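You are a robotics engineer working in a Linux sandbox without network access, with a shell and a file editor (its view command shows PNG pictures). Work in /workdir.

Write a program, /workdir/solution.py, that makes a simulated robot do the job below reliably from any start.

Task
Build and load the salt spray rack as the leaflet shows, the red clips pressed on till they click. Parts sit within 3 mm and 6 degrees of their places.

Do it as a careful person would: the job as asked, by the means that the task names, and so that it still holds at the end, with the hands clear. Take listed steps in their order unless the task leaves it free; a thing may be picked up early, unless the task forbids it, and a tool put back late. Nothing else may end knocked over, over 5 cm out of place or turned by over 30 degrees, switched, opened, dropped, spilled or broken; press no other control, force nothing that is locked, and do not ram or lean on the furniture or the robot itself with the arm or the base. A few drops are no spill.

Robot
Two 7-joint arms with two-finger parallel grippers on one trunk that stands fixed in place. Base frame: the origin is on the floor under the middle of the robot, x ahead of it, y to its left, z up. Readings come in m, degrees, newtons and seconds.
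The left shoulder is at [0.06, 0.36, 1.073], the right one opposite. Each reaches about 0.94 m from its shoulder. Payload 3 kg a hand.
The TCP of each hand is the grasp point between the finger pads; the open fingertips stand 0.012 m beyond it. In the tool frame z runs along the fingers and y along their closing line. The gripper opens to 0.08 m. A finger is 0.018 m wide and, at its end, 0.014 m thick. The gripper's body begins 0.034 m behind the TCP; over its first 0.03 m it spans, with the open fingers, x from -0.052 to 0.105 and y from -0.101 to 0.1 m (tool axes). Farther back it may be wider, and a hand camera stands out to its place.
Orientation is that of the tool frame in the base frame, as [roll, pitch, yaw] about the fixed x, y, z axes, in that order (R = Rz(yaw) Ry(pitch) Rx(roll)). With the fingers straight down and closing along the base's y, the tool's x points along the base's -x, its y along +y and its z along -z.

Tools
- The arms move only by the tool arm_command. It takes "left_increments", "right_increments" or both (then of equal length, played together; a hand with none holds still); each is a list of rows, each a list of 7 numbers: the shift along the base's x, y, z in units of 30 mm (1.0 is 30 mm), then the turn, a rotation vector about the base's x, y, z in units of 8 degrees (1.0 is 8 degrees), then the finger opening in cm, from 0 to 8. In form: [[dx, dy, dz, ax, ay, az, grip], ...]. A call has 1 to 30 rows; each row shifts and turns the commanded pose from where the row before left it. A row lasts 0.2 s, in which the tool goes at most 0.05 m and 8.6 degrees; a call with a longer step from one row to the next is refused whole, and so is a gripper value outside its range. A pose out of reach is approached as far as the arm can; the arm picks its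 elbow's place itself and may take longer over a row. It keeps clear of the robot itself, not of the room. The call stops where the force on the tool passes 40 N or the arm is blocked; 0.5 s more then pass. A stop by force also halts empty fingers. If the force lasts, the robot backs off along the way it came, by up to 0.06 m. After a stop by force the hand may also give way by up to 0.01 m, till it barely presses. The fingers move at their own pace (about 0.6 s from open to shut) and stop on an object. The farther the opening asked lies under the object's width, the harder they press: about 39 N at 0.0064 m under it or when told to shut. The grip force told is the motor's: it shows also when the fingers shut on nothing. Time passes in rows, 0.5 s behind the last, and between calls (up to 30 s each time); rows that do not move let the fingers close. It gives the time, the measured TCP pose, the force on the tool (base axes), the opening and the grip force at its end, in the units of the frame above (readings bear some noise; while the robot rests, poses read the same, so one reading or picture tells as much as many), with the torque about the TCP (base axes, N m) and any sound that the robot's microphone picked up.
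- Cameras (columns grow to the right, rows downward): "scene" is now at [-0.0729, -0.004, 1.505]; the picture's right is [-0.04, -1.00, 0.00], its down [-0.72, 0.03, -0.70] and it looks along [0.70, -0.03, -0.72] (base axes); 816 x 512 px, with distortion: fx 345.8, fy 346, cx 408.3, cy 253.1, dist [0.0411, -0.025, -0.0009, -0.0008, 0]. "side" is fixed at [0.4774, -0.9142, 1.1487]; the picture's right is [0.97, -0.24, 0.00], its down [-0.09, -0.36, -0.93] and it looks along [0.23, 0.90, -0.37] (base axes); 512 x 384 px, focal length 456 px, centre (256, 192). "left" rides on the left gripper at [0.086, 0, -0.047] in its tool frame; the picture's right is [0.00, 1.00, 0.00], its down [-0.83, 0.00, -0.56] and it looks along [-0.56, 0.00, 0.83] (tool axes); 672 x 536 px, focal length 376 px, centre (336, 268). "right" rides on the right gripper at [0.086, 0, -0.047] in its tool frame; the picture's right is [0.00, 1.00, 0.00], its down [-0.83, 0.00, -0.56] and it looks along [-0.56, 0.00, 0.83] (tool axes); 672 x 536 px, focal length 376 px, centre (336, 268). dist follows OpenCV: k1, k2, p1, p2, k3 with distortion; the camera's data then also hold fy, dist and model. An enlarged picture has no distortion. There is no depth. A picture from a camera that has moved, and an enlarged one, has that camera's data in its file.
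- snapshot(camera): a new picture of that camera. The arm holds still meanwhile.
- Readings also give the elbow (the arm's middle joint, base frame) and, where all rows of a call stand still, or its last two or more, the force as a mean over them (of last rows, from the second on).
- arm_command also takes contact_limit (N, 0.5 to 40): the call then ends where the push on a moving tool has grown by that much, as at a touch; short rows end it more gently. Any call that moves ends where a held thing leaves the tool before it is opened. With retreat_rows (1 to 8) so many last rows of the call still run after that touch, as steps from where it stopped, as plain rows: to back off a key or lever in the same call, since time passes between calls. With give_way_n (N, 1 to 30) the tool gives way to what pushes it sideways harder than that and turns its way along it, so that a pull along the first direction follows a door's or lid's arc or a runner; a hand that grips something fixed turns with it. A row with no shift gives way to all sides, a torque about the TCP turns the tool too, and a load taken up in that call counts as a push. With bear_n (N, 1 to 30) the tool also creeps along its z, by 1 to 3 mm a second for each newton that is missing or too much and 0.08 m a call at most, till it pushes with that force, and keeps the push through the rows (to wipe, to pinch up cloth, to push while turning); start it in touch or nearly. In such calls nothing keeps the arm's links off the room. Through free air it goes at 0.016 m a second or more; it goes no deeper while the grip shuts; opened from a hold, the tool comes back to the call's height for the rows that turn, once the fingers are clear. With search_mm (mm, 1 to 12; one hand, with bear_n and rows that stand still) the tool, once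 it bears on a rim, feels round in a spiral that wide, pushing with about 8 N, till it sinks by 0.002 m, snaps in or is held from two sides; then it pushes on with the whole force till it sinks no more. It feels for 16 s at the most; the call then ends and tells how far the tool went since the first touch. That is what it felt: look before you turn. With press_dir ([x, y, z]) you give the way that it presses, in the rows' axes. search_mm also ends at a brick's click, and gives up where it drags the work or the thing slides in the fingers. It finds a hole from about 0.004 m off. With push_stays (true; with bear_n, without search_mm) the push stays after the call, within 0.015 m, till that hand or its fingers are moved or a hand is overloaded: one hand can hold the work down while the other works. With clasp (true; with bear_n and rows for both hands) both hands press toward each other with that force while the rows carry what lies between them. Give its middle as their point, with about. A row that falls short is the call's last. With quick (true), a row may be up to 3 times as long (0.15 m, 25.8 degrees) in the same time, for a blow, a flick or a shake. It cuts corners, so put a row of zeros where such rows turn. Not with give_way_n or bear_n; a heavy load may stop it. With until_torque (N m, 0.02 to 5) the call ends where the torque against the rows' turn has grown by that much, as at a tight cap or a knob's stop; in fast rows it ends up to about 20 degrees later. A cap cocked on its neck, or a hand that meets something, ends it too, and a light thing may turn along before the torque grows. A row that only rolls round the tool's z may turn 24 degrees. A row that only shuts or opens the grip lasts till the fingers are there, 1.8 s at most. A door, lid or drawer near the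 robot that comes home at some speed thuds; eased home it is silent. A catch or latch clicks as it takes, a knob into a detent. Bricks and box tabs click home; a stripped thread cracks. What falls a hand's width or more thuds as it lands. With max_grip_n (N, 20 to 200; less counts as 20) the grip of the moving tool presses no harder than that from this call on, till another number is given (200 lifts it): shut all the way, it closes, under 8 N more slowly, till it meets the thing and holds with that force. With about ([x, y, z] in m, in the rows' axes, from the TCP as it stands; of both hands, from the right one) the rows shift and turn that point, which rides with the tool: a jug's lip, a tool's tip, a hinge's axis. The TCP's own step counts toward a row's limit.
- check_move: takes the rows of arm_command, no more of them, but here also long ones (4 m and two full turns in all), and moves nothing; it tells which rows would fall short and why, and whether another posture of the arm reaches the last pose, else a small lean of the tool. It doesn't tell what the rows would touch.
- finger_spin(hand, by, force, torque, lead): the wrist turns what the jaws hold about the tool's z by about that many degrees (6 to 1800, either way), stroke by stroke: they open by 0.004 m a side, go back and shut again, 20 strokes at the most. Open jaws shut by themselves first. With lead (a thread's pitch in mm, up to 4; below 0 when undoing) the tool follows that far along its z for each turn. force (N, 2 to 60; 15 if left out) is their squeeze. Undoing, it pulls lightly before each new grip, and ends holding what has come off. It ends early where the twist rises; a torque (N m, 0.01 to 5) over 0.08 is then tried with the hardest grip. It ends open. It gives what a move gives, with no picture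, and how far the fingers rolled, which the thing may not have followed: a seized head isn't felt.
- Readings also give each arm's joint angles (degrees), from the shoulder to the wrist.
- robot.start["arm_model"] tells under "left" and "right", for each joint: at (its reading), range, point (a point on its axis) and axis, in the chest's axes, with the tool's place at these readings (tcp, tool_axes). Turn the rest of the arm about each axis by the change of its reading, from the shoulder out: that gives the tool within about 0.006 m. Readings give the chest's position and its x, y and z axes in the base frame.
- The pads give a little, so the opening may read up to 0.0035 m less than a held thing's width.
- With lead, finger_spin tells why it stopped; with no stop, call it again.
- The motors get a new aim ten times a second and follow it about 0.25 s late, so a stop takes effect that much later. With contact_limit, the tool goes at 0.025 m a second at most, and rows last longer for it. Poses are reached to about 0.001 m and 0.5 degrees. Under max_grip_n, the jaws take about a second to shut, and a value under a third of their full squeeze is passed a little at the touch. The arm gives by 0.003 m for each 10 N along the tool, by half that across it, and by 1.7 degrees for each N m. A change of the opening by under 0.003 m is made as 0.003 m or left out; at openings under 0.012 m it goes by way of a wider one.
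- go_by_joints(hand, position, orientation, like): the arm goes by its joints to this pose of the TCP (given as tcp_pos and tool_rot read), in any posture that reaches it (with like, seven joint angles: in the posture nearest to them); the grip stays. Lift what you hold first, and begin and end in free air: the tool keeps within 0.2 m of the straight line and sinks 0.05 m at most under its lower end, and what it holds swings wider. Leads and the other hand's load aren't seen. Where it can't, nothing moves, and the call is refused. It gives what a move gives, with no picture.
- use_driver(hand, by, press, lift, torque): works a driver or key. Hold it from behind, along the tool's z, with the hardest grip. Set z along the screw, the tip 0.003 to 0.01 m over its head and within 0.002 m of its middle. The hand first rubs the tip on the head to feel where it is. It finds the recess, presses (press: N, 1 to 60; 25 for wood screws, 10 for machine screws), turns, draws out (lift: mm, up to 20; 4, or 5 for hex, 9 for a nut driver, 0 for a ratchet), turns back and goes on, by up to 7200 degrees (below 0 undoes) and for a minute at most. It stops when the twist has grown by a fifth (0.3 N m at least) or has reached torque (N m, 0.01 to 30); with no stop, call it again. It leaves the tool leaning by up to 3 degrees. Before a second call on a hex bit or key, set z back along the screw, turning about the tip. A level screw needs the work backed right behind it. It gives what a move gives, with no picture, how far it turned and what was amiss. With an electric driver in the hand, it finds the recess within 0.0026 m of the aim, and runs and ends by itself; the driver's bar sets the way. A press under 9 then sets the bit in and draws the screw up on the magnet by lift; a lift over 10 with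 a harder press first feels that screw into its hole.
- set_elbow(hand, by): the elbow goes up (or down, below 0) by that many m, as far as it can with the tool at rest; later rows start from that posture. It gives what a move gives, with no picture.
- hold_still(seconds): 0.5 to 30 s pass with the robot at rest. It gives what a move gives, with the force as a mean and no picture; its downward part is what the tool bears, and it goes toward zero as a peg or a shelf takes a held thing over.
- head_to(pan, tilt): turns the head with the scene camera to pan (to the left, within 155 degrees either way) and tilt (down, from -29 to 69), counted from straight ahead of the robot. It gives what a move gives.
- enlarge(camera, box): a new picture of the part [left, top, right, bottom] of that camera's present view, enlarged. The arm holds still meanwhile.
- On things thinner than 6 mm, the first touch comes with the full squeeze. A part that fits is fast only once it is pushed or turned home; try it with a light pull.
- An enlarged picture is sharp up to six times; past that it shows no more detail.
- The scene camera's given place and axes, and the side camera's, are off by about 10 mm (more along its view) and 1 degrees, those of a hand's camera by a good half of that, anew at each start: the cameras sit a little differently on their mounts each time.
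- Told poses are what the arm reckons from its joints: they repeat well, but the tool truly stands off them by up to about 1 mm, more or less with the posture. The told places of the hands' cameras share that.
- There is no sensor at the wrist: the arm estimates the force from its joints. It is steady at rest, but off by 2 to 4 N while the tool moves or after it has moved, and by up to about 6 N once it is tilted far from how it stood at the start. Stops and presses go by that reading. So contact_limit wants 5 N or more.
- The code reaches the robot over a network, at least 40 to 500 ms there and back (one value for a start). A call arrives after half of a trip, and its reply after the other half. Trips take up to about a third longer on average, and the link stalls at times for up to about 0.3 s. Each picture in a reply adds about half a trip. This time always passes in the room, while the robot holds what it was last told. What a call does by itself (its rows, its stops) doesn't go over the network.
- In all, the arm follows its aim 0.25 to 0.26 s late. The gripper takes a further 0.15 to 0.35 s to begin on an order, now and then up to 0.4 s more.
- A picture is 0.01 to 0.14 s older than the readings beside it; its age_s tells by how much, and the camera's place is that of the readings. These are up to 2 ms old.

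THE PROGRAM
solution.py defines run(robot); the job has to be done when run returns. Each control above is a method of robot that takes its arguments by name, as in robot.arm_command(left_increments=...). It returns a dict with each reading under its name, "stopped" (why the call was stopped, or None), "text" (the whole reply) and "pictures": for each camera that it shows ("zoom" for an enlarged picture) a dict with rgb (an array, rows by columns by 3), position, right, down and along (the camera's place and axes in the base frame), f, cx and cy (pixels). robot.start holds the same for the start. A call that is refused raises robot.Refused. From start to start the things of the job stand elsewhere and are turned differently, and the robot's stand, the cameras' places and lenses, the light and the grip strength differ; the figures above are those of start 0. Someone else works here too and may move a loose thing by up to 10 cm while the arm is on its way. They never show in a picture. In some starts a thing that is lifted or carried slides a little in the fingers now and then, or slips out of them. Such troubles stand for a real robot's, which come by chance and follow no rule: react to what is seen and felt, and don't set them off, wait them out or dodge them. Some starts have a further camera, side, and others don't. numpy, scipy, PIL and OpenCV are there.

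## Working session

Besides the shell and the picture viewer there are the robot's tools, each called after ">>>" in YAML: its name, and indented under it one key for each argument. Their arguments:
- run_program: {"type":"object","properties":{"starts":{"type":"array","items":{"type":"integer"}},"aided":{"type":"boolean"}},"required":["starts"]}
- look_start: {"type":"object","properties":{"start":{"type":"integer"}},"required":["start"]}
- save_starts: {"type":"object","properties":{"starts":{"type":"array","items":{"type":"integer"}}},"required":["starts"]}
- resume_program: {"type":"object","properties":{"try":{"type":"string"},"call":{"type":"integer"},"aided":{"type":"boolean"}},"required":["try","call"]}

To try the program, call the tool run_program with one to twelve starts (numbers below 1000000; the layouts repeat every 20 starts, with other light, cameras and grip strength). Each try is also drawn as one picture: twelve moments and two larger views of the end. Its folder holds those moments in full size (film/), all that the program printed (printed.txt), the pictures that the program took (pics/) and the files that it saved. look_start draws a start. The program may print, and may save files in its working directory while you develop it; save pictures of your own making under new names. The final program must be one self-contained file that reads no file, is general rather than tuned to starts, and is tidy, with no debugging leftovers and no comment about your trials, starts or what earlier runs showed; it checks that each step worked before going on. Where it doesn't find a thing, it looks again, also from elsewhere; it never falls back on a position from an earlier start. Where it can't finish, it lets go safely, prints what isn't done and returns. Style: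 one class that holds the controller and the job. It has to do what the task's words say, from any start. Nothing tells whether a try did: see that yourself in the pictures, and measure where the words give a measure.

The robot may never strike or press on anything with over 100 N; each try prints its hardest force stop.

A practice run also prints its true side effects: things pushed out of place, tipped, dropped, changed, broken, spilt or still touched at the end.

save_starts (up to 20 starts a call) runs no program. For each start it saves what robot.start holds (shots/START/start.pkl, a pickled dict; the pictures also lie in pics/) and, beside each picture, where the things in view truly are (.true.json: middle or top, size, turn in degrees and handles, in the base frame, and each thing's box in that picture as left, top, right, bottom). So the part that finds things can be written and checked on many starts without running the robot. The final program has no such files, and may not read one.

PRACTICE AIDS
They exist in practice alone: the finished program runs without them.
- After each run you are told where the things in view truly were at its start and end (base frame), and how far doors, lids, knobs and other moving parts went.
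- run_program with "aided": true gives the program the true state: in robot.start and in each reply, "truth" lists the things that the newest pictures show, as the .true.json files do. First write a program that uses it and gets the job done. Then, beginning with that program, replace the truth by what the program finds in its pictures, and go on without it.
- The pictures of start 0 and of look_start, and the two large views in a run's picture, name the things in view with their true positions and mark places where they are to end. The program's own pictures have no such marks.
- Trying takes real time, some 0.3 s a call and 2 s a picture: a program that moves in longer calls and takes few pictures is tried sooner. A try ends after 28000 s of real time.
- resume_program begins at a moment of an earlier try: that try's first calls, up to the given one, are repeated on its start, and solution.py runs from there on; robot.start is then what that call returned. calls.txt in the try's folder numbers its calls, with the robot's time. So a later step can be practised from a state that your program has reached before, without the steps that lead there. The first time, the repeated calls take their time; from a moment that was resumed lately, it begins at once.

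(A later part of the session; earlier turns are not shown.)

```bash
cd /workdir && cat src/k_robot.py
```

```text
# ---------------------------------------------------------------------------------------------
# The controller and the job
# ---------------------------------------------------------------------------------------------

BENCH_HEIGHT = 0.74
SURE, LIKELY = 0.62, 0.52
AT_EASE = turn(Z, -60) @ DOWN
ARM_STIFFNESS = 1500
ROW_UNITS = np.repeat([0.03, 8 * DEG], 3)
BAR_SHIFTS = np.array([1.2 * Y, -1.2 * Y, 2.4 * Y, -2.4 * Y, 1.5 * X, -1.5 * X]) * MM


class Setback(Exception):
    """A move did not work out, and may be tried again."""


class Stuck(Exception):
    """The job cannot go on."""


def errors(shift, spin):
    """Expected errors in mm and degrees, as a slack for a fit."""
    return np.r_[np.multiply(shift, MM), np.multiply(spin, DEG)]


def raised(where, height, axis=Z):
    return pose(axis * height) @ where


def is_in_place(kind, where, meant):
    middle, spin = (kind.shape.low + kind.shape.high) / 2, between(meant, where)[3:]
    spin = np.cross(spin, meant[:3, 2]) if kind.twins is ROUND else spin
    return norm(carry(where, middle) - carry(meant, middle)) < 2.6 * MM and norm(spin) < 4.5 * DEG


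def is_easy(move):
    return move is not None and move.cost < 45


class RackBuilder:
    def __init__(self, robot):
        self.robot, self.state = robot, robot.start
        chest = pose(self.state["chest position"], np.array(self.state["chest axes"]).T)
        self.arms = {hand: make_arm(self.state["arm_model"][hand], chest) for hand in HANDS}
        self.sizes = {name: np.array(p["rgb"].shape[1::-1]) for name, p in self.state["pictures"].items()}
        self.lenses = {hand: Record(pose=np.eye(4), grey=np.full(3, 150.0), f=self.state["pictures"][hand]["f"])
                       for hand in HANDS}
        self.offsets = {hand: np.zeros(6) for hand in HANDS}
        self.jaws = {hand: WIDE_OPEN for hand in HANDS}
        self.things, self.base, self.bench = [], None, BENCH_HEIGHT
        self.held, self.working, self.sounds, self.whim = None, None, "", 0
        self.last_seen, self.mirages, self.doubts = {}, [], []

    # -- Readings and motion --------------------------------------------------------------------

    def told(self, hand):
        axes = Rotation.from_euler("xyz", self.state[hand + "_tool_rot"], degrees=True).as_matrix()
        return pose(self.state[hand + "_tcp_pos"], axes)

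    def tool(self, hand):
        """The tool's pose, in agreement with the last picture of its camera."""
        return nudged(self.told(hand), self.offsets[hand])

    def joints(self, hand):
        return np.array(self.state[hand + "_joint angles"]) * DEG

    def opening(self, hand):
        return self.state[hand + "_opening"]

    def force(self, hand):
        return np.array(self.state[hand + "_wrist_force"])

    def drive(self, hand, tools, openings=None, **options):
        """Takes a hand through some poses, one a row. Tells whether nothing stopped it."""
        openings = [self.jaws[hand]] * len(tools) if openings is None else openings
        for first in range(0, len(tools), 30):
            chunk = np.array(tools[first:first + 30])
            steps = between(np.r_[[self.tool(hand)], chunk[:-1]], chunk) / ROW_UNITS
            steps /= np.maximum(1, np.maximum(norm(steps[:, :3]) / 1.6, norm(steps[:, 3:]) / 1.05))[:, None]
            rows = np.c_[steps, 100 * np.array(openings[first:first + 30])].round(6).tolist()
            self.state = self.robot.arm_command(**{hand + "_increments": rows}, **options)
            self.sounds += str(self.state.get("heard", ""))
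            if self.state["stopped"]:
                return False
        return True

    def line(self, start, goal, step):
        """Poses along a straight line, a step apart at most."""
        way = between(start, goal)
        count = int(max(norm(way[:3]) / step, norm(way[3:]) / (7.5 * DEG))) + 1
        return [nudged(start, way * (i + 1) / count) for i in range(count)]

    def slide(self, hand, goal, step, **options):
        return self.drive(hand, self.line(self.tool(hand), goal, step) + [goal], **options)

    def set_jaws(self, hand, opening, **options):
        self.jaws[hand] = opening
        self.drive(hand, [self.tool(hand)], **options)

    def twist_to(self, hand, tools, joints):
        """The turn about the vertical that gets a hand to some poses within its last joint's range."""
        change = lean_and_twist(tools)[1] - lean_and_twist(self.tool(hand))[1]
        by_joint = self.arms[hand].twist_sign * (joints[..., 6] - self.joints(hand)[6])
        return change + 2 * np.pi * np.round((by_joint - change) / (2 * np.pi))

    def hand_points(self, hand, opening):
        """Points of a hand and of what it holds, in its tool frame."""
        points = np.r_[PALM_POINTS, finger_points(self.opening(hand)), finger_points(opening)]
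        if self.held and self.held.hand == hand:
            points = np.r_[points, carry(self.held.pose, sparse(self.held.thing.shape.edges.at, 8 * MM))]
        return points

    def others(self, *some):
        """All known things but some, and but the one that is held."""
        return [t for t in self.things if not any(t is s for s in (*some, self.held and self.held.thing))]

    def room(self, *gone):
        return make_room(self.others(*gone), self.base.pose)

    def route(self, hand, goal, opening):
        """Poses that lead from over a hand's place to over a goal, clear of all on the bench, within
        the arm's reach, and with a held part well inside the bench's edges."""
        arm, start, points = self.arms[hand], self.tool(hand), self.hand_points(hand, opening)
        heights = np.maximum(widened(height_map(self.others(), self.bench), 25), self.bench + 0.05)
        (lean, twist), end_lean = lean_and_twist(start), lean_and_twist(goal)[0]
        change = self.twist_to(hand, goal, solve_arm(arm, goal[None])[0][0])
        shift = goal[:3, 3] - start[:3, 3]
        count = int(max(norm(shift) / 0.03, (abs(change) + norm(end_lean - lean)) / (8 * DEG))) + 2
        t = np.linspace(0, 1, count + 1)[:, None]
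        routes = []
        for pull in (0, 0.03, 0.07, 0.12, 0.2, *(-0.04, -0.08, -0.12) * bool(self.held)):
            at = start[:3, 3] + t * shift
            at += pull * (1 - np.abs(2 * t - 1) ** 3) * unit((arm.points[0] - at) * (1, 1, 0))
            route = tool_pose(at, lean + t * (end_lean - lean), twist + t[:, 0] * change)
            floor = at[:, 2] + 0.02 - headroom(heights, carry(route, points))
            floor = ndimage.maximum_filter1d(np.maximum(floor, at[:, 2]), 3)
            route[:, 2, 3] = (floor - 0.015 * np.abs(np.subtract.outer(*[np.arange(count + 1)] * 2))).max(1)
            risk = 0.1 + brink(self.base.pose, at[1:]) if self.held else np.ones(count)
            routes.append((np.isinf(solve_arm(arm, route[1:-1])[1]).sum() + norm(np.diff(at, axis=0)) @ risk, route))
        return min(routes, key=lambda r: r[0])[1]

    def cross(self, hand, goal, opening=None):
        """Takes a hand straight up, across, where its fingers go to an opening, and straight down."""
        before, after = self.jaws[hand], self.jaws[hand] if opening is None else opening
        route = self.route(hand, goal, after)
        up = self.line(self.tool(hand), route[0], 0.03)
        across = [p for a, b in zip(route, route[1:]) for p in self.line(a, b, 0.04)]
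        across += across[-1:] * ((6 if after != before else 0) - len(across))
        rest = across + self.line(route[-1], goal, 0.013) + [goal] * 2
        self.jaws[hand] = after
        if not self.drive(hand, up + rest, [before] * len(up) + [after] * len(rest)):
            raise Setback("the hand was stopped on its way")
        if norm(between(self.tool(hand), goal)[:3]) > 3 * MM:
            self.slide(hand, goal, 0.01)

    def travel(self, hand, goal, opening=None):
        """Takes a hand to a goal, with the other one out of the way and the elbow up."""
        if self.working != hand or abs(self.joints(hand)[2]) > 75 * DEG:
            self.withdraw(self.working or HANDS[hand == "left"])
            self.working = hand
            self.unwind(hand)
        self.cross(hand, goal, opening)

    def withdraw(self, hand):
        self.working, shoulder = hand, self.arms[hand].points[0]
        self.cross(hand, pose(shoulder + (0.36, 0.25 * shoulder[1], 0)) @ AT_EASE)

    def unwind(self, hand):
        """Brings an arm forward, high over the bench, in its easiest posture."""
        ready = pose(self.arms[hand].points[0] + (0.57, 0, -0.06)) @ AT_EASE
        with suppress(self.robot.Refused):
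            self.state = self.robot.go_by_joints(
                hand=hand, position=ready[:3, 3].tolist(),
                orientation=Rotation.from_matrix(ready[:3, :3]).as_euler("xyz", degrees=True).tolist(),
                like=(solve_arm(self.arms[hand], ready[None])[0][0] / DEG).tolist())

    # -- Looking --------------------------------------------------------------------------------

    def look(self, hand, points=None):
        """A view through a hand's camera, enlarged on some points if any are given."""
        lens, size = self.lenses[hand], self.sizes[hand]
        frame = np.r_[0, 0, size]
        if points is not None:
            whole = Record(camera=self.tool(hand) @ CAMERA @ lens.pose, f=lens.f, centre=size / 2)
            pixels = project(whole, points)[0].clip(0, size)
            half = size / 2 * np.clip(((np.ptp(pixels, axis=0) + 90) / size).max(), 0.35, 1)
            middle = np.clip((pixels.min(0) + pixels.max(0)) / 2, half, size - half)
            frame = np.r_[middle - half, middle + half].round().astype(int)
        view = make_view(self.robot.enlarge(camera=hand, box=frame.tolist())["pictures"]["zoom"], lens)
        self.offsets[hand] = between(self.told(hand), view.told @ inverse(CAMERA))
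        view.fingers = [Record(shape=FINGER, pose=self.tool(hand) @ p) for p in finger_poses(self.opening(hand))]
        return view

    def viewpoints(self, hand, aim, distance, count, twist_apart=0):
        """Tool poses that show a point from well spread directions, in a handy order."""
        around, slope, roll = np.array(list(product(range(0, 360, 30), (8, 22, 36), range(0, 360, 30)))).T
        around = around + RANDOM.uniform(0, 30)
        eyes = pose(aim) @ turn(Z, around) @ turn(Y, slope) @ turn(Z, roll) @ pose(Z * distance) @ DOWN
        tools = eyes @ inverse(CAMERA)
        joints, cost = solve_arm(self.arms[hand], tools)
        twist = self.twist_to(hand, tools, joints) / DEG
        cost = cost + (norm(lean_and_twist(tools)[0]) / (35 * DEG)) ** 2 + np.abs(twist) / 150
        heights = widened(height_map(self.others(), self.bench + 0.06), 25)
        cost[headroom(heights, carry(tools, self.hand_points(hand, WIDE_OPEN))) < 0.02] = np.inf
        chosen = []
        while len(chosen) < count and np.isfinite(cost.min()):
            chosen.append(cost.argmin())
            apart = norm(eyes[:, :3, 2] - eyes[chosen[-1], :3, 2]) / DEG
            cost = cost + 8 * np.exp(-(apart / 28) ** 2) + twist_apart * np.exp(-((twist - twist[chosen[-1]]) / 60) ** 2)
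        chosen.sort(key=lambda i: twist[i])
        return tools[chosen[::-1] if chosen and abs(twist[chosen[-1]]) < abs(twist[chosen[0]]) else chosen]

    def look_around(self, hand, aim, distance, count, points=None, twist_apart=0):
        views = []
        for tool in self.viewpoints(hand, aim, distance, count, twist_apart):
            self.travel(hand, tool, None if self.held else WIDE_OPEN)
            views.append(self.look(hand, points))
            if self.held:
                views[-1].fingers.append(Record(shape=self.held.thing.shape, pose=self.tool(hand) @ self.held.pose))
        return views

    def nearer_hand(self, point):
        return min(HANDS, key=lambda hand: norm(self.arms[hand].points[0] - point) - 0.03 * (hand == self.working))

    # -- Finding things -------------------------------------------------------------------------

    def find_mat(self):
        """Roughly where the green mat lies, from the head's camera."""
        for pan in (None, 0, 40, -40):
            if pan is not None:
                self.state = self.robot.head_to(pan=pan, tilt=45)
            picture = self.robot.enlarge(camera="scene", box=[0, 0, *self.sizes["scene"].tolist()])["pictures"]["zoom"]
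            view = make_view(picture, Record(pose=np.eye(4), grey=np.median(picture["rgb"].reshape(-1, 3), 0)))
            pixels = np.argwhere(ndimage.binary_opening(tint(view, "green") > 0.5, iterations=2))[:, ::-1]
            rays = np.c_[(pixels - view.centre) / view.f, np.ones(len(pixels))] @ view.camera[:3, :3].T
            points = view.camera[:3, 3] + rays * (self.bench - view.camera[2, 3]) / rays[:, 2:].clip(max=-0.1)
            if len(points) > 300:
                points = points[norm(points - np.median(points, 0)) < 0.4]
                return np.percentile(points, (1, 99), 0).mean(0)
        raise Stuck("the mat is not in sight")

    def calibrate(self, hand, aim):
        """Views the base from all round, to learn its pose and how the hand's camera truly sits.
        Returns the base, the views, and the view of the finger pads."""
        lens = self.lenses[hand]
        for _ in range(3):
            views = self.look_around(hand, aim, 0.32, 4, twist_apart=6)
            guess = best_guess([clues(v, "grey", [], 4) for v in views], RACK_BASE, aim, self.bench)
            trials = []
            for ahead in (0, -12, 12):
                base, lens.pose = Record(kind=RACK_BASE, shape=BASE, pose=guess, seat=None), at_mm(0, 0, ahead)
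                for view in views:
                    view.sway.pose, view.camera = np.eye(4), view.told @ lens.pose
                adjust(views, [base], (12, 8, 5, 3, 2, 1.3))
                trials.append((support(views, BASE, base.pose), base, lens.pose))
            _, base, lens.pose = max(trials, key=lambda trial: trial[0])
            pads = pad_view(views)
            adjust(views, [base], (4, 3, 2, 1.3, 1), [pads])
            if support(views, BASE, base.pose) > 0.58:
                plate = carry(base.pose, box((10, 70), 100, (PLATE, PLATE)) * MM)
                lens.grey = np.median(np.concatenate([pick(v.rgb, project(v, plate)[0]) for v in views]), 0)
                return base, views, pads
            lens.pose = np.eye(4)
        raise Stuck("the base is not in sight")

    def side_of(self, hand):
        return carry(self.base.pose, (-0.03, 0.31 if hand == "left" else -0.31, 0))

    def survey(self):
        """Finds the base, calibrates both cameras on it, and finds all that stands around it."""
        aim, views, pad_views = self.find_mat(), [], []
        self.things = [Record(shape=shape([unseen]), pose=pose(aim), seat=None)
                       for unseen in (box((170, 450), 700, (0, 270)), box(600, 1200, (0, 80)))]
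        for hand in HANDS:
            self.base, near, pads = self.calibrate(hand, aim)
            aim, self.bench = self.base.pose[:3, 3], self.base.pose[2, 3]
< truncated lines 279-535 >
...and, 0, max_grip_n=GENTLE_GRIP)
        self.draw_off(move.hand, move.thing, move.opening)
        self.forget(move.thing, middle_of(move.thing))

    def drag(self, move):
        """Draws a part along with the shut fingers pressed on its top."""
        hand = move.hand
        self.travel(hand, raised(move.tool, 0.025), 0)
        self.slide(hand, raised(move.tool, -3 * MM), 3 * MM, contact_limit=6)
        path = self.line(self.tool(hand), pose(move.stroke) @ self.tool(hand), 6 * MM)
        self.drive(hand, [self.tool(hand)] * 3 + path, bear_n=8, press_dir=[0, 0, -1])
        self.draw_off(hand, move.thing, 0)
        self.forget(move.thing, middle_of(move.thing) + move.stroke)

    def take(self, move):
        """Grips a part as planned and lifts it."""
        hand, thing, kind = move.hand, move.thing, move.thing.kind
        self.reach_for(move)
        self.set_jaws(hand, 0, max_grip_n=kind.squeeze)
        width, start = kind.grips.widths[move.grip], self.tool(hand)
        if not width - 4.5 * MM < self.opening(hand) < width + 3.5 * MM:
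            self.set_jaws(hand, move.opening)
            self.forget(thing, thing.pose[:3, 3])
            raise Setback(f"the fingers did not close well on the {kind.name}")
        as_it_lay, pinch = inverse(start) @ thing.pose, kind.twins[move.twin] @ kind.grips.tools[move.grip]
        self.held = Record(hand=hand, thing=thing, seat=move.seat, grip=move.grip, width=width,
                           pose=squared(as_it_lay, pinch), origin=Record(tool=start, opening=move.opening))
        clear = raised(start, 0.05)
        if not self.drive(hand, self.line(start, raised(start, 0.02), 5 * MM)
                          + self.line(raised(start, 0.02), clear, 0.015) + [clear] * 2):
            raise Setback(f"the {kind.name} did not come up")
        self.measure_held(self.look(hand), *[as_it_lay] * bool(move.give[0]))

    def put(self):
        """Puts the held part into its seat, or else down on its way there."""
        held = self.held
        move = plan_putting(self.arms, self.room(), held, self.seat_pose(held.thing.kind, held.seat), self.whim)
        self.note("put", move)
        if move is None:
            self.put_back()
            raise Setback(f"the {held.thing.kind.name} could go nowhere in that grip")
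        (self.insert if move.seated else self.park)(move)

    def put_back(self):
        """Puts the held part down where it was taken."""
        hand, origin = self.held.hand, self.held.origin
        self.travel(hand, raised(origin.tool, 0.03))
        self.slide(hand, origin.tool, 2.5 * MM, contact_limit=6)
        self.let_go(origin.opening)

    def let_go(self, opening, axis=Z):
        hand, thing = self.held.hand, self.held.thing
        thing.pose, self.held = self.tool(hand) @ self.held.pose, None
        self.draw_off(hand, thing, opening, axis)

    def park(self, move):
        """Puts the held part down on the bench."""
        held, hand = self.held, self.held.hand
        where = move.tool @ held.pose
        self.travel(hand, raised(move.tool, 0.02))
        if self.measure_held(self.look(hand)):
            raise Setback(f"the {held.thing.kind.name} slid in the fingers")
        goal = where @ inverse(held.pose)
        self.slide(hand, goal, 2.5 * MM, contact_limit=6)
        if self.tool(hand)[2, 3] > goal[2, 3] + 6 * MM or self.has_lost_hold():
            raise Setback(f"the {held.thing.kind.name} did not get down to the bench")
        self.let_go(move.opening)
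        held.thing.pose = move.goal

    def insert(self, move):
        """Puts the held part into its seat, and checks it there."""
        held, hand, thing, kind = self.held, self.held.hand, self.held.thing, self.held.thing.kind
        relation, axis = inverse(move.goal) @ move.tool @ held.pose, move.goal[:3, 2]
        depth = kind.depth - move.lift
        self.travel(hand, raised(move.tool, depth + 0.012, axis))
        view = self.look(hand)
        if self.measure_held(view):
            raise Setback(f"the {kind.name} slid in the fingers")
        self.measure_seat(view, held.seat)
        goal = self.seat_pose(kind, held.seat) @ relation @ inverse(held.pose)
        self.slide(hand, raised(goal, depth + 4 * MM, axis), 2 * MM)
        self.sounds, unloaded = "", self.force(hand)
        if self.work_in(goal, axis, depth) > 4.5 * MM and not self.clicked() or self.has_lost_hold():
            self.slide(hand, raised(self.tool(hand), depth + 0.01, axis), 5 * MM)
            raise Setback(f"the {kind.name} did not go in")
        if kind is CLIPS:
            self.press(hand)
        self.relax(hand, axis, unloaded)
        self.let_go(move.opening, axis)
        if thing.shape is BOLT and held.width < HEAD_WIDTH * MM:
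            self.square_head(hand, thing, held.seat)
        if kind is CLIPS and not self.clicked():
            self.press_with_tips(hand, thing)
        view = self.look(hand)
        self.measure_rack([view])
        if kind is CLIPS and self.clicked():
            thing.seat, thing.pose = held.seat, self.base.pose @ held.seat
        else:
            self.verify(thing, held.seat, [view])
            if kind is CLIPS and thing.seat is not None:
                self.doubts.append("a clip is in place, but no click was heard")

    def sink(self, goal, axis):
        """Lowers the held part along an axis to a goal's level, going along with what guides it
        aside. Returns by how much it stays short."""
        hand, before = self.held.hand, np.inf
        for _ in range(5):
            arrived = self.slide(hand, goal, 2.5 * MM, contact_limit=10)
            short = between(goal, self.tool(hand))[:3] @ axis
            self.note("inserted", short, between(self.tool(hand), goal))
            if arrived or not 1.5 * MM < short < before - 0.7 * MM or self.has_lost_hold():
                break
            goal, before = pose(self.tool(hand)[:3, 3] - short * axis, goal[:3, :3]), short
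        return short

    def work_in(self, goal, axis, depth):
        """Gets the held part down into its seat, feeling for the mouth if it lands on the rim.
        Returns by how much it stays short."""
        hand, short = self.held.hand, self.sink(goal, axis)
        if self.held.thing.kind is BARS:
            for shift in BAR_SHIFTS @ self.base.pose[:3, :3].T:
                if short > 2 * MM and not self.has_lost_hold():
                    above = raised(goal, short + 3 * MM)
                    self.drive(hand, [raised(self.tool(hand), 3 * MM)] * 2 + [pose(shift) @ above] * 3)
                    short = self.sink(pose(shift) @ goal, axis)
        elif short > max(depth - 3 * MM, 4.5 * MM) and not self.has_lost_hold():
            self.drive(hand, [self.tool(hand)] * 2, bear_n=9, search_mm=4, press_dir=(-axis).tolist())
            short = between(goal, self.tool(hand))[:3] @ axis
            self.note("inserted", short, between(self.tool(hand), goal))
        return short

    def square_head(self, hand, bolt, seat):
        """Turns the head of a bolt in its hole square to the rack, by closing the fingers on it."""
        bolt.pose, kind = self.seat_pose(bolt.kind, seat), bolt.kind
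        options = rate(self.arms[hand], self.room(bolt), kind, kind.grips, kind.gives[:1], bolt.pose[None], 3 * MM)
        if move := cheapest(options, 0, np.where(kind.grips.widths[options.grip] < HEAD_WIDTH * MM, np.inf, 0)):
            self.travel(hand, raised(move.tool, 0.03), move.opening)
            self.verify(bolt, seat, [self.look(hand)])
            if any(t is bolt for t in self.things) and self.slide(hand, move.tool, 4 * MM, contact_limit=7):
                self.set_jaws(hand, 0, max_grip_n=GENTLE_GRIP)
            self.draw_off(hand, bolt, move.opening)

    def relax(self, hand, axis, unloaded):
        """Takes back what a hand still pushes along an axis."""
        push = (self.force(hand) - unloaded) @ axis
        if push > 4:
            self.slide(hand, raised(self.tool(hand), (push - 2) / ARM_STIFFNESS, axis), 4 * MM)

    def clicked(self):
        return "snap" in self.sounds or "click" in self.sounds

    def press(self, hand):
        """Presses straight down, harder each time, till there is a click."""
        for step, limit in ((2 * MM, dict(contact_limit=30)), (2 * MM, {}), (6 * MM, {})):
            if not self.clicked():
                self.slide(hand, raised(self.tool(hand), -0.04), step, **limit)

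    def press_with_tips(self, hand, clip):
        """Presses on the middle of a clip with the shut fingers."""
        self.set_jaws(hand, 0)
        start, tips = self.tool(hand), carry(self.tool(hand), finger_points(0))
        tip = tips[tips[:, 2] < tips[:, 2].min() + MM].mean(0)
        self.slide(hand, pose(carry(clip.pose, (CLIP.high[2] + 3 * MM) * Z) - tip) @ start, 5 * MM)
        self.press(hand)
        self.slide(hand, raised(start, 0.02), 0.01)

    def recover(self):
        """Lifts the working hand, and gives up a part that it has lost."""
        spot = self.tool(self.working)
        self.slide(self.working, raised(spot, 0.03), 0.01)
        if self.held and self.has_lost_hold():
            thing, self.held = self.held.thing, None
            self.forget(thing, spot[:3, 3])

    # -- The job --------------------------------------------------------------------------------

    def open_seats(self, step):
        return [(kind, seat) for kind, seat in step if not any(t.seat is seat for t in self.things)]

    def plan(self, thing, seat, gone=()):
        """The way to take a part for a seat, or just to put it aside, were some things gone; or None."""
        move = plan_taking(self.arms, self.room(thing, *gone), thing, self.seat_pose(thing.kind, seat), self.whim)
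        return move and Record(seat=seat, act=self.swing if move.give[1] else self.take, **vars(move))

    def plan_easing(self, thing, seat):
        """For a part that is hard to take: a move that puts a neighbour aside or drags the part
        to a better place; or None."""
        points = carry(thing.pose, thing.shape.edges.at)
        apart = [(gaps(points, [t], 0.12).min(), t) for t in self.loose() if t is not thing]
        neighbours = [t for gap, t in sorted(apart, key=lambda a: a[0]) if gap < 0.12]
        if neighbours and is_easy(self.plan(thing, seat, neighbours)):
            culprits = (t for t in neighbours if is_easy(self.plan(thing, seat, [t])))
            for neighbour in chain(culprits, neighbours[:2]):
                if is_easy(move := self.plan(neighbour, None)):
                    return move
        move = plan_dragging(self.arms, self.room(thing), thing)
        return move and Record(act=self.drag, **vars(move))

    def handiest(self, wishes):
        """The best move toward one of some wishes, each a part and its seat; or None."""
        best = None
        for thing, seat in wishes:
            if best and best.cost < 2 * REGRIP_COST and best.seat is not seat:
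                break
            best = min(filter(None, (best, self.plan(thing, seat))), key=lambda move: move.cost, default=None)
        if is_easy(best):
            return best
        for thing, seat in [(best.thing, best.seat)] if best else {id(wish[0]): wish for wish in wishes[::-1]}.values():
            move = self.plan_easing(thing, seat)
            if move and (not best or move.act != self.drag
                         or move.cost < taking_cost(self.arms, self.room(thing), thing) + 4 * self.whim):
                return move
        return best

    def is_on_base(self, thing):
        points = carry(inverse(self.base.pose) @ thing.pose, thing.shape.edges.at)
        return (np.abs(points[:, :2]) < BASE.high[:2]).all(1).any()

    def is_clear(self, kind, seat, thing):
        """Whether no loose part but one lies in or over a seat."""
        points = carry(self.base.pose @ seat, kind.shape.skin) + np.array([0, kind.depth + 0.01])[:, None, None] * Z
        return gaps(points, [t for t in self.loose() if t is not thing], 0.01).min() > 2 * MM

    def choose(self, seats):
        """Plans the next move: for a part that lies on the base, else for the handiest for some seats."""
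        for kind in PARTS:
            if kind.name in self.last_seen or any(kind is k for k, _ in seats) and self.missing(kind) and not self.loose(kind):
                self.search(kind)
        wishes = [(thing, seat) for kind, seat in seats for thing in self.loose(kind) if self.is_clear(kind, seat, thing)]
        for thing in filter(self.is_on_base, self.loose()):
            own = sorted((w for w in wishes if w[0] is thing), key=lambda w: norm((self.base.pose @ w[1] - thing.pose)[:3, 3]))
            if move := self.handiest(own or [(thing, None)]):
                return move
        if move := self.handiest(wishes):
            return move
        raise Stuck(f"no {seats[0][0].name} can be found and taken")

    def do_step(self, step):
        """Fills the seats of one of the leaflet's steps."""
        self.whim = 0
        for _ in range(4 * len(step) + 14):
            if not self.open_seats(step):
                return
            try:
                if not self.held:
                    move = self.choose(self.open_seats(step))
                    self.note("take", move)
                    move.act(move)
                if self.held:
                    self.put()
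            except Setback as setback:
                self.note("setback", setback)
                self.whim += 1
                self.recover()
        if self.open_seats(step):
            raise Stuck(f"a {self.open_seats(step)[0][0].name} does not go into its place")

    def inspect(self):
        """Looks the loaded rack over. Tells whether all its load is still in place."""
        middle = carry(self.base.pose, 0.05 * Z)
        views = self.look_around(self.nearer_hand(middle), middle, 0.3, 3)
        self.measure_rack(views)
        for thing in self.seated():
            if not any(thing.kind is kind for kind in FRAME_PARTS):
                self.verify(thing, thing.seat, views)
        return not any(map(self.open_seats, STEPS))

    def build(self):
        self.survey()
        for _ in range(3):
            for step in STEPS:
                self.do_step(step)
            if self.inspect():
                return
        raise Stuck("the parts do not stay in their places")

    def finish(self):
        """Puts down what is still held, and takes the hands away."""
        with suppress(Setback):
            if self.held:
                self.put_back()
        for hand in sorted(HANDS, key=lambda hand: hand != self.working):
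            with suppress(Setback):
                self.withdraw(hand)

    def report(self):
        undone = [kind.name for step in STEPS for kind, _ in self.open_seats(step)]
        print("Not in place: " + ", ".join(undone) if undone else "All parts are in place.")
        for doubt in self.doubts:
            print("Trouble:", doubt)
```

```bash
cd /workdir && sed -n 275,540p src/k_robot.py
```

```text
                       for unseen in (box((170, 450), 700, (0, 270)), box(600, 1200, (0, 80)))]
        for hand in HANDS:
            self.base, near, pads = self.calibrate(hand, aim)
            aim, self.bench = self.base.pose[:3, 3], self.base.pose[2, 3]
            views += near + self.look_around(hand, self.side_of(hand), 0.38, 4)
            pad_views.append(pads)
        self.things = [self.base]
        for kind in BOARDS:
            self.find_fixture(kind, views)
        adjust(views, self.things, (5, 3, 2, 1.3, 1), pad_views)
        self.bench = self.base.pose[2, 3]
        for kind in CLUTTER:
            self.find_fixture(kind, views)
        self.find_parts(PARTS, views)
        for kind in PARTS:
            if self.missing(kind):
                self.search(kind)

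    def search(self, kind):
        """Looks for the missing parts of a kind: where one was last seen, then all over the bench."""
        aims = [self.side_of("left"), self.side_of("right"), self.base.pose[:3, 3]]
        aims = [(aim, 0.34, 4) for aim in (aims if any(kind is k for k in FRAME_PARTS) else aims[1:] + aims[:1])]
        if kind.name in self.last_seen:
            aim = np.r_[self.last_seen.pop(kind.name)[:2], self.bench + 0.02]
            aims = [(aim, 0.27, 3)] + sorted(aims, key=lambda a: norm(a[0] - aim))
        for aim, distance, count in aims:
            self.find_parts([kind], self.look_around(self.nearer_hand(aim), aim, distance, count))
            if not self.missing(kind):
                return

    def forget(self, thing, spot):
        self.things = [t for t in self.things if t is not thing]
        self.last_seen[thing.kind.name] = spot

    def of_kind(self, kind):
        return [t for t in self.things if t.kind is kind]

    def loose(self, kind=None):
        return [t for t in self.others() if t.seat is None and not t.kind.fixture and (kind is None or t.kind is kind)]

    def seated(self):
        return [t for t in self.things if t.seat is not None]

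    def find_fixture(self, kind, views):
        """Searches some views for a board, or for one of the things that stand around."""
        evidence = [clues(v, kind.colour, [t for t in self.things if t.kind.blocks_view], 4) for v in views]
        score, best = 0, None
        for spot in islice(self.hot_spots(evidence, 0.012, 0.1), 9):
            where = best_guess(evidence, kind, spot, self.bench)
            where = fit(views, kind.shape, where, 8 * MM, slack=LEVEL * 0.03 + 1e-4)[0]
            if (gaps(carry(where, kind.shape.skin), self.things, 0.01) < 5 * MM).mean() < 0.4:
                score, best = max((score, best), (sum(likeness(evidence, kind.shape, where[None]))[0], where),
                                  key=lambda found: found[0])
            if score > kind.sure:
                break
        if score > 0.75 * kind.sure:
            self.add(kind, best)

    def find_parts(self, kinds, views):
        """Searches some views for the parts of some kinds that are not known yet."""
        views, before = [without(v, self.things) for v in views], len(self.things)
        for kind in kinds:
            doubtful, known = [], len(self.things)
            for score, where in self.candidates(kind, views):
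                doubtful.append((score, where))
                if score > SURE:
                    self.add(kind, where)
            for score, where in sorted(doubtful, key=lambda d: -d[0]):
                if score > LIKELY and self.missing(kind) and self.is_free(kind, where, self.mirages):
                    self.add(kind, where)
            views = [without(v, self.things[known:]) for v in views]
        self.sort_finishes([t for t in self.things[before:] if t.shape is BOLT], views)

    def sort_finishes(self, bolts, views):
        """Deals the finishes out among some bolts by their colours."""
        kinds, shares = [bolt.kind for bolt in bolts], {}
        for kind in {k.name: k for k in kinds}.values():
            evidence = [clues(v, kind.colour, [], 1) for v in views]
            shares[kind.name] = likeness(evidence, BOLT, np.array([b.pose for b in bolts]))[0]
        if bolts:
            for kind, i in zip(kinds, linear_sum_assignment([-shares[k.name] for k in kinds])[1]):
                bolts[i].kind = kind

    def missing(self, kind):
        return kind.count - len(self.of_kind(kind))

    def is_free(self, kind, where, mirages=()):
        """Whether no known part already fills the room that a new one would take."""
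        parts = [t for t in [*self.things, *mirages] if not t.kind.fixture]
        return (gaps(carry(where, kind.shape.skin), parts, 2 * MM) < MM).mean() < 0.3

    def add(self, kind, where):
        if not kind.fixture:
            where = settled(kind, where, height_map([t for t in self.things if t.kind.fixture], self.bench))
        self.things.append(Record(kind=kind, shape=kind.shape, pose=where, seat=None))

    def hot_spots(self, evidence, step, apart):
        """Yields the places over the bench where the views agree best on a colour, outside known things."""
        cells = np.moveaxis(np.mgrid[-0.33:0.27:step, -0.66:0.66:step, 0.006:0.112:1.4 * step], 0, -1)
        grid = carry(self.base.pose, cells)
        heat = heat_map(evidence, grid)
        while heat.max() > 0.002:
            spot = grid.reshape(-1, 3)[heat.argmax()]
            known = gaps(spot, self.things, 0.01) < 3 * MM and step < 0.01
            heat[norm((grid - spot) * (1, 1, known)) < (0.012 if known else apart)] = 0
            if not known:
                yield spot

    def candidates(self, kind, views):
        """Yields scored poses for a missing part: from the boards' places for it, then from the pictures."""
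        if not self.missing(kind):
            return
        evidence = [clues(v, kind.colour, [t for t in self.things if t.kind.blocks_view], 1) for v in views]
        guesses = [t.pose @ home for k, board, home in HOMES for t in self.things if k is kind and t.shape is board]
        if len(kind.twins) > 4:
            floor = np.moveaxis(np.mgrid[-0.33:0.27:0.003, -0.66:0.66:0.003, 0:0.009:0.008], 0, -1)
            guesses = standing_guesses(evidence, kind.shape, carry(self.base.pose, floor))
        spots = islice(self.hot_spots(evidence, 0.006, 0.022), 14)
        for spot, guess in chain(((g[:3, 3], g) for g in guesses), ((s, None) for s in spots)):
            near = [c for c in evidence
                    if in_frame(c.view, project(c.view, spot)[0]) and norm(c.view.camera[:3, 3] - spot) < 0.55]
            if guess is None:
                guess = best_guess(near, kind, spot, self.bench)
            where, share = polish([c.view for c in near], kind, guess, self.things)
            if self.is_free(kind, where):
                yield share + min(likeness(near, kind.shape, where[None])[0][0] - 0.4, 0), where
            if not self.missing(kind):
                return

    # -- Close looks ----------------------------------------------------------------------------

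    def confirm(self, hand, thing):
        """Measures a part from the hand over it, and forgets it if it is not there."""
        view, others = self.look(hand, carry(thing.pose, thing.shape.corners)), self.others(thing)
        where, share = fit([view], thing.shape, thing.pose, 3 * MM, others, errors((2, 2, 0.3), (1, 1, 4)),
                           pose(middle_of(thing)))
        self.note("confirm", thing, view, where, share)
        if share < 0.58:
            self.mirages.append(thing)
            self.forget(thing, thing.pose[:3, 3])
            raise Setback(f"the {thing.kind.name} is not where it was")
        thing.pose = where

    def has_lost_hold(self):
        return self.opening(self.held.hand) < self.held.width - 5 * MM

    def measure_held(self, view, *alternatives):
        """Measures how the held part sits between the pads. Tells whether it has slid there."""
        held, others = self.held, self.others()
        if self.has_lost_hold():
            raise Setback(f"the {held.thing.kind.name} slipped out")
        tool, form = self.tool(held.hand), held.thing.shape
        pads, before = tool @ PAD, held.pose
        where, share = max((fit([view], form, tool @ p, 3 * MM, others, errors((0.2, 0.2, 0.2), (1, 2, 1)), pads)
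                            for p in (before, *alternatives)), key=lambda f: f[1])
        if share < 0.75:
            slips = [pose(a * d * 6 * MM) for a in (X, Z) for d in (-1, 1)] + list(turn(Y, [0, -10, 10, -25, 25]))
            fits = [fit([view], form, pads @ slip @ inverse(PAD) @ before, 5 * MM, others,
                        errors((2, 0.3, 2), (1, 6, 1)), pads) for slip in slips]
            where, share = max([(where, share + 0.1), *fits], key=lambda f: f[1])
        self.note("held", held.thing, view, where, share, tool @ before)
        held.pose = inverse(tool) @ where
        view.fingers.append(Record(shape=form, pose=where))
        return norm(carry(held.pose, form.corners) - carry(before, form.corners)).max() > 4 * MM

    def measure_rack(self, views):
        """Measures the base again. Tells whether it is still there, as far as the views show."""
        others = self.others(self.base)
        where, share = fit(views, BASE, self.base.pose, 3 * MM, others, errors((1, 1, 0.4), (0.1, 0.1, 0.1)))
        in_sight = sum(len(seen_edges(view, BASE, where, others).at) for view in views) > 120
        if in_sight and share < 0.6:
            where, share = max((where, share + 0.1), fit(views, BASE, where, 9 * MM, others, errors((5, 5, 0.4), (0.1, 0.1, 2))),
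                               key=lambda f: f[1])
        self.note("base", self.base, views[0], where, share)
        self.move_rack(where)
        return share > 0.5 or not in_sight

    def move_rack(self, where):
        change, self.base.pose = where @ inverse(self.base.pose), where
        for thing in self.seated():
            thing.pose = change @ thing.pose

    def find_rack(self):
        """Looks for the base from several sides, in case it has been moved."""
        aim = self.base.pose[:3, 3]
        views = self.look_around(self.working, aim, 0.32, 3)
        others = self.others(self.base)
        guess = best_guess([clues(v, "grey", [], 4) for v in views], RACK_BASE, aim, self.bench)
        fits = [fit(views, BASE, start, 8 * MM, others, LEVEL * 0.02 + 1e-4) for start in (self.base.pose, guess)]
        self.move_rack(max(fits, key=lambda f: f[1])[0])

    def hosts(self, kind, seat):
        points = carry(self.base.pose @ seat, kind.shape.edges.at)
        return [t for t in self.seated() if t.kind is kind.host and gaps(points, [t], 0.01).min() < 4 * MM]

    def seat_pose(self, kind, seat):
        """Where a seat truly is: it goes along with the parts that it is in."""
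        if seat is None:
            return None
        where, shifts = self.base.pose @ seat, []
        for host in self.hosts(kind, seat):
            meant = self.base.pose @ host.seat
            mouth = carry(inverse(meant) @ where, kind.depth * Z).clip(host.shape.low, host.shape.high)
            shifts.append((carry(host.pose, mouth) - carry(meant, mouth)) * (1, 1, 0))
        return pose(np.mean(shifts, 0)) @ where if shifts else where

    def measure_seat(self, view, seat):
        """Measures the rack under the held part."""
        if not self.measure_rack([view]):
            self.find_rack()
            raise Setback("the base is not where it was")
        for host in self.hosts(self.held.thing.kind, seat):
            where, share = fit([view], host.shape, host.pose, 2 * MM, self.others(host),
                               errors((0.5, 0.5, 0.2), (0.3, 0.3, 0.3)))
            self.note("host", host, view, where, share)
            host.pose = where

    def verify(self, thing, seat, views):
        """Measures a part at its seat. If it is not in place, it counts as loose or as lost."""
        meant, form, others = self.base.pose @ seat, thing.shape, self.others(thing)
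        fits = [fit(views, form, thing.pose, 1.4 * MM, others, errors((0.2, 0.2, 0.1), (0.5, 0.5, 0.5))),
                fit(views, form, meant, 2.5 * MM, others, errors((0.3, 0.3, 0.1), (2, 2, 2))),
                fit(views, form, meant, 5 * MM, others, errors((0.7, 0.7, 3), (3, 3, 8)))]
        thing.pose, share = max(fits, key=lambda f: f[1] + 0.08 * is_in_place(thing.kind, f[0], meant))
        self.note("sits", thing, views[0], thing.pose, share, meant)
        thing.seat = seat if share > 0.5 and is_in_place(thing.kind, thing.pose, meant) else None
        if share <= 0.5:
            self.forget(thing, thing.pose[:3, 3])

    def note(self, *args):
        pass

    # -- Moving parts ---------------------------------------------------------------------------

    def rise_over(self, thing, tool, opening):
        """How far a hand at a part has to rise for its fingers to be well over it."""
        top = carry(thing.pose, thing.shape.corners)[:, 2].max()
        return max(0.03, top + 0.015 - carry(tool, finger_points(opening))[:, 2].min())

    def reach_for(self, move):
        """Puts the open fingers round a part as planned."""
        hand, thing = move.hand, move.thing
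        grip, rise = inverse(thing.pose) @ move.tool, self.rise_over(thing, move.tool, move.opening)
        self.travel(hand, raised(move.tool, rise), move.opening)
        self.confirm(hand, thing)
        goal = thing.pose @ grip
        self.drive(hand, self.line(self.tool(hand), raised(goal, rise - 8 * MM), 0.01)
                   + self.line(raised(goal, rise - 8 * MM), goal, 4 * MM) + [goal], contact_limit=7)
        if norm(between(self.tool(hand), goal)[:3]) > 2.5 * MM:
            self.forget(thing, thing.pose[:3, 3])
            raise Setback(f"the fingers met something beside the {thing.kind.name}")

    def draw_off(self, hand, thing, opening, axis=Z):
        """Opens the fingers and draws them off a part."""
        self.set_jaws(hand, opening)
        self.slide(hand, raised(self.tool(hand), self.rise_over(thing, self.tool(hand), opening), axis), 0.012)

    def swing(self, move):
        """Turns a part where it lies, by closing the fingers on it askew."""
        self.reach_for(move)
        self.set_jaws(move.hand, 0, max_grip_n=GENTLE_GRIP)
        self.draw_off(move.hand, move.thing, move.opening)
        self.forget(move.thing, middle_of(move.thing))

    def drag(self, move):
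        """Draws a part along with the shut fingers pressed on its top."""
```

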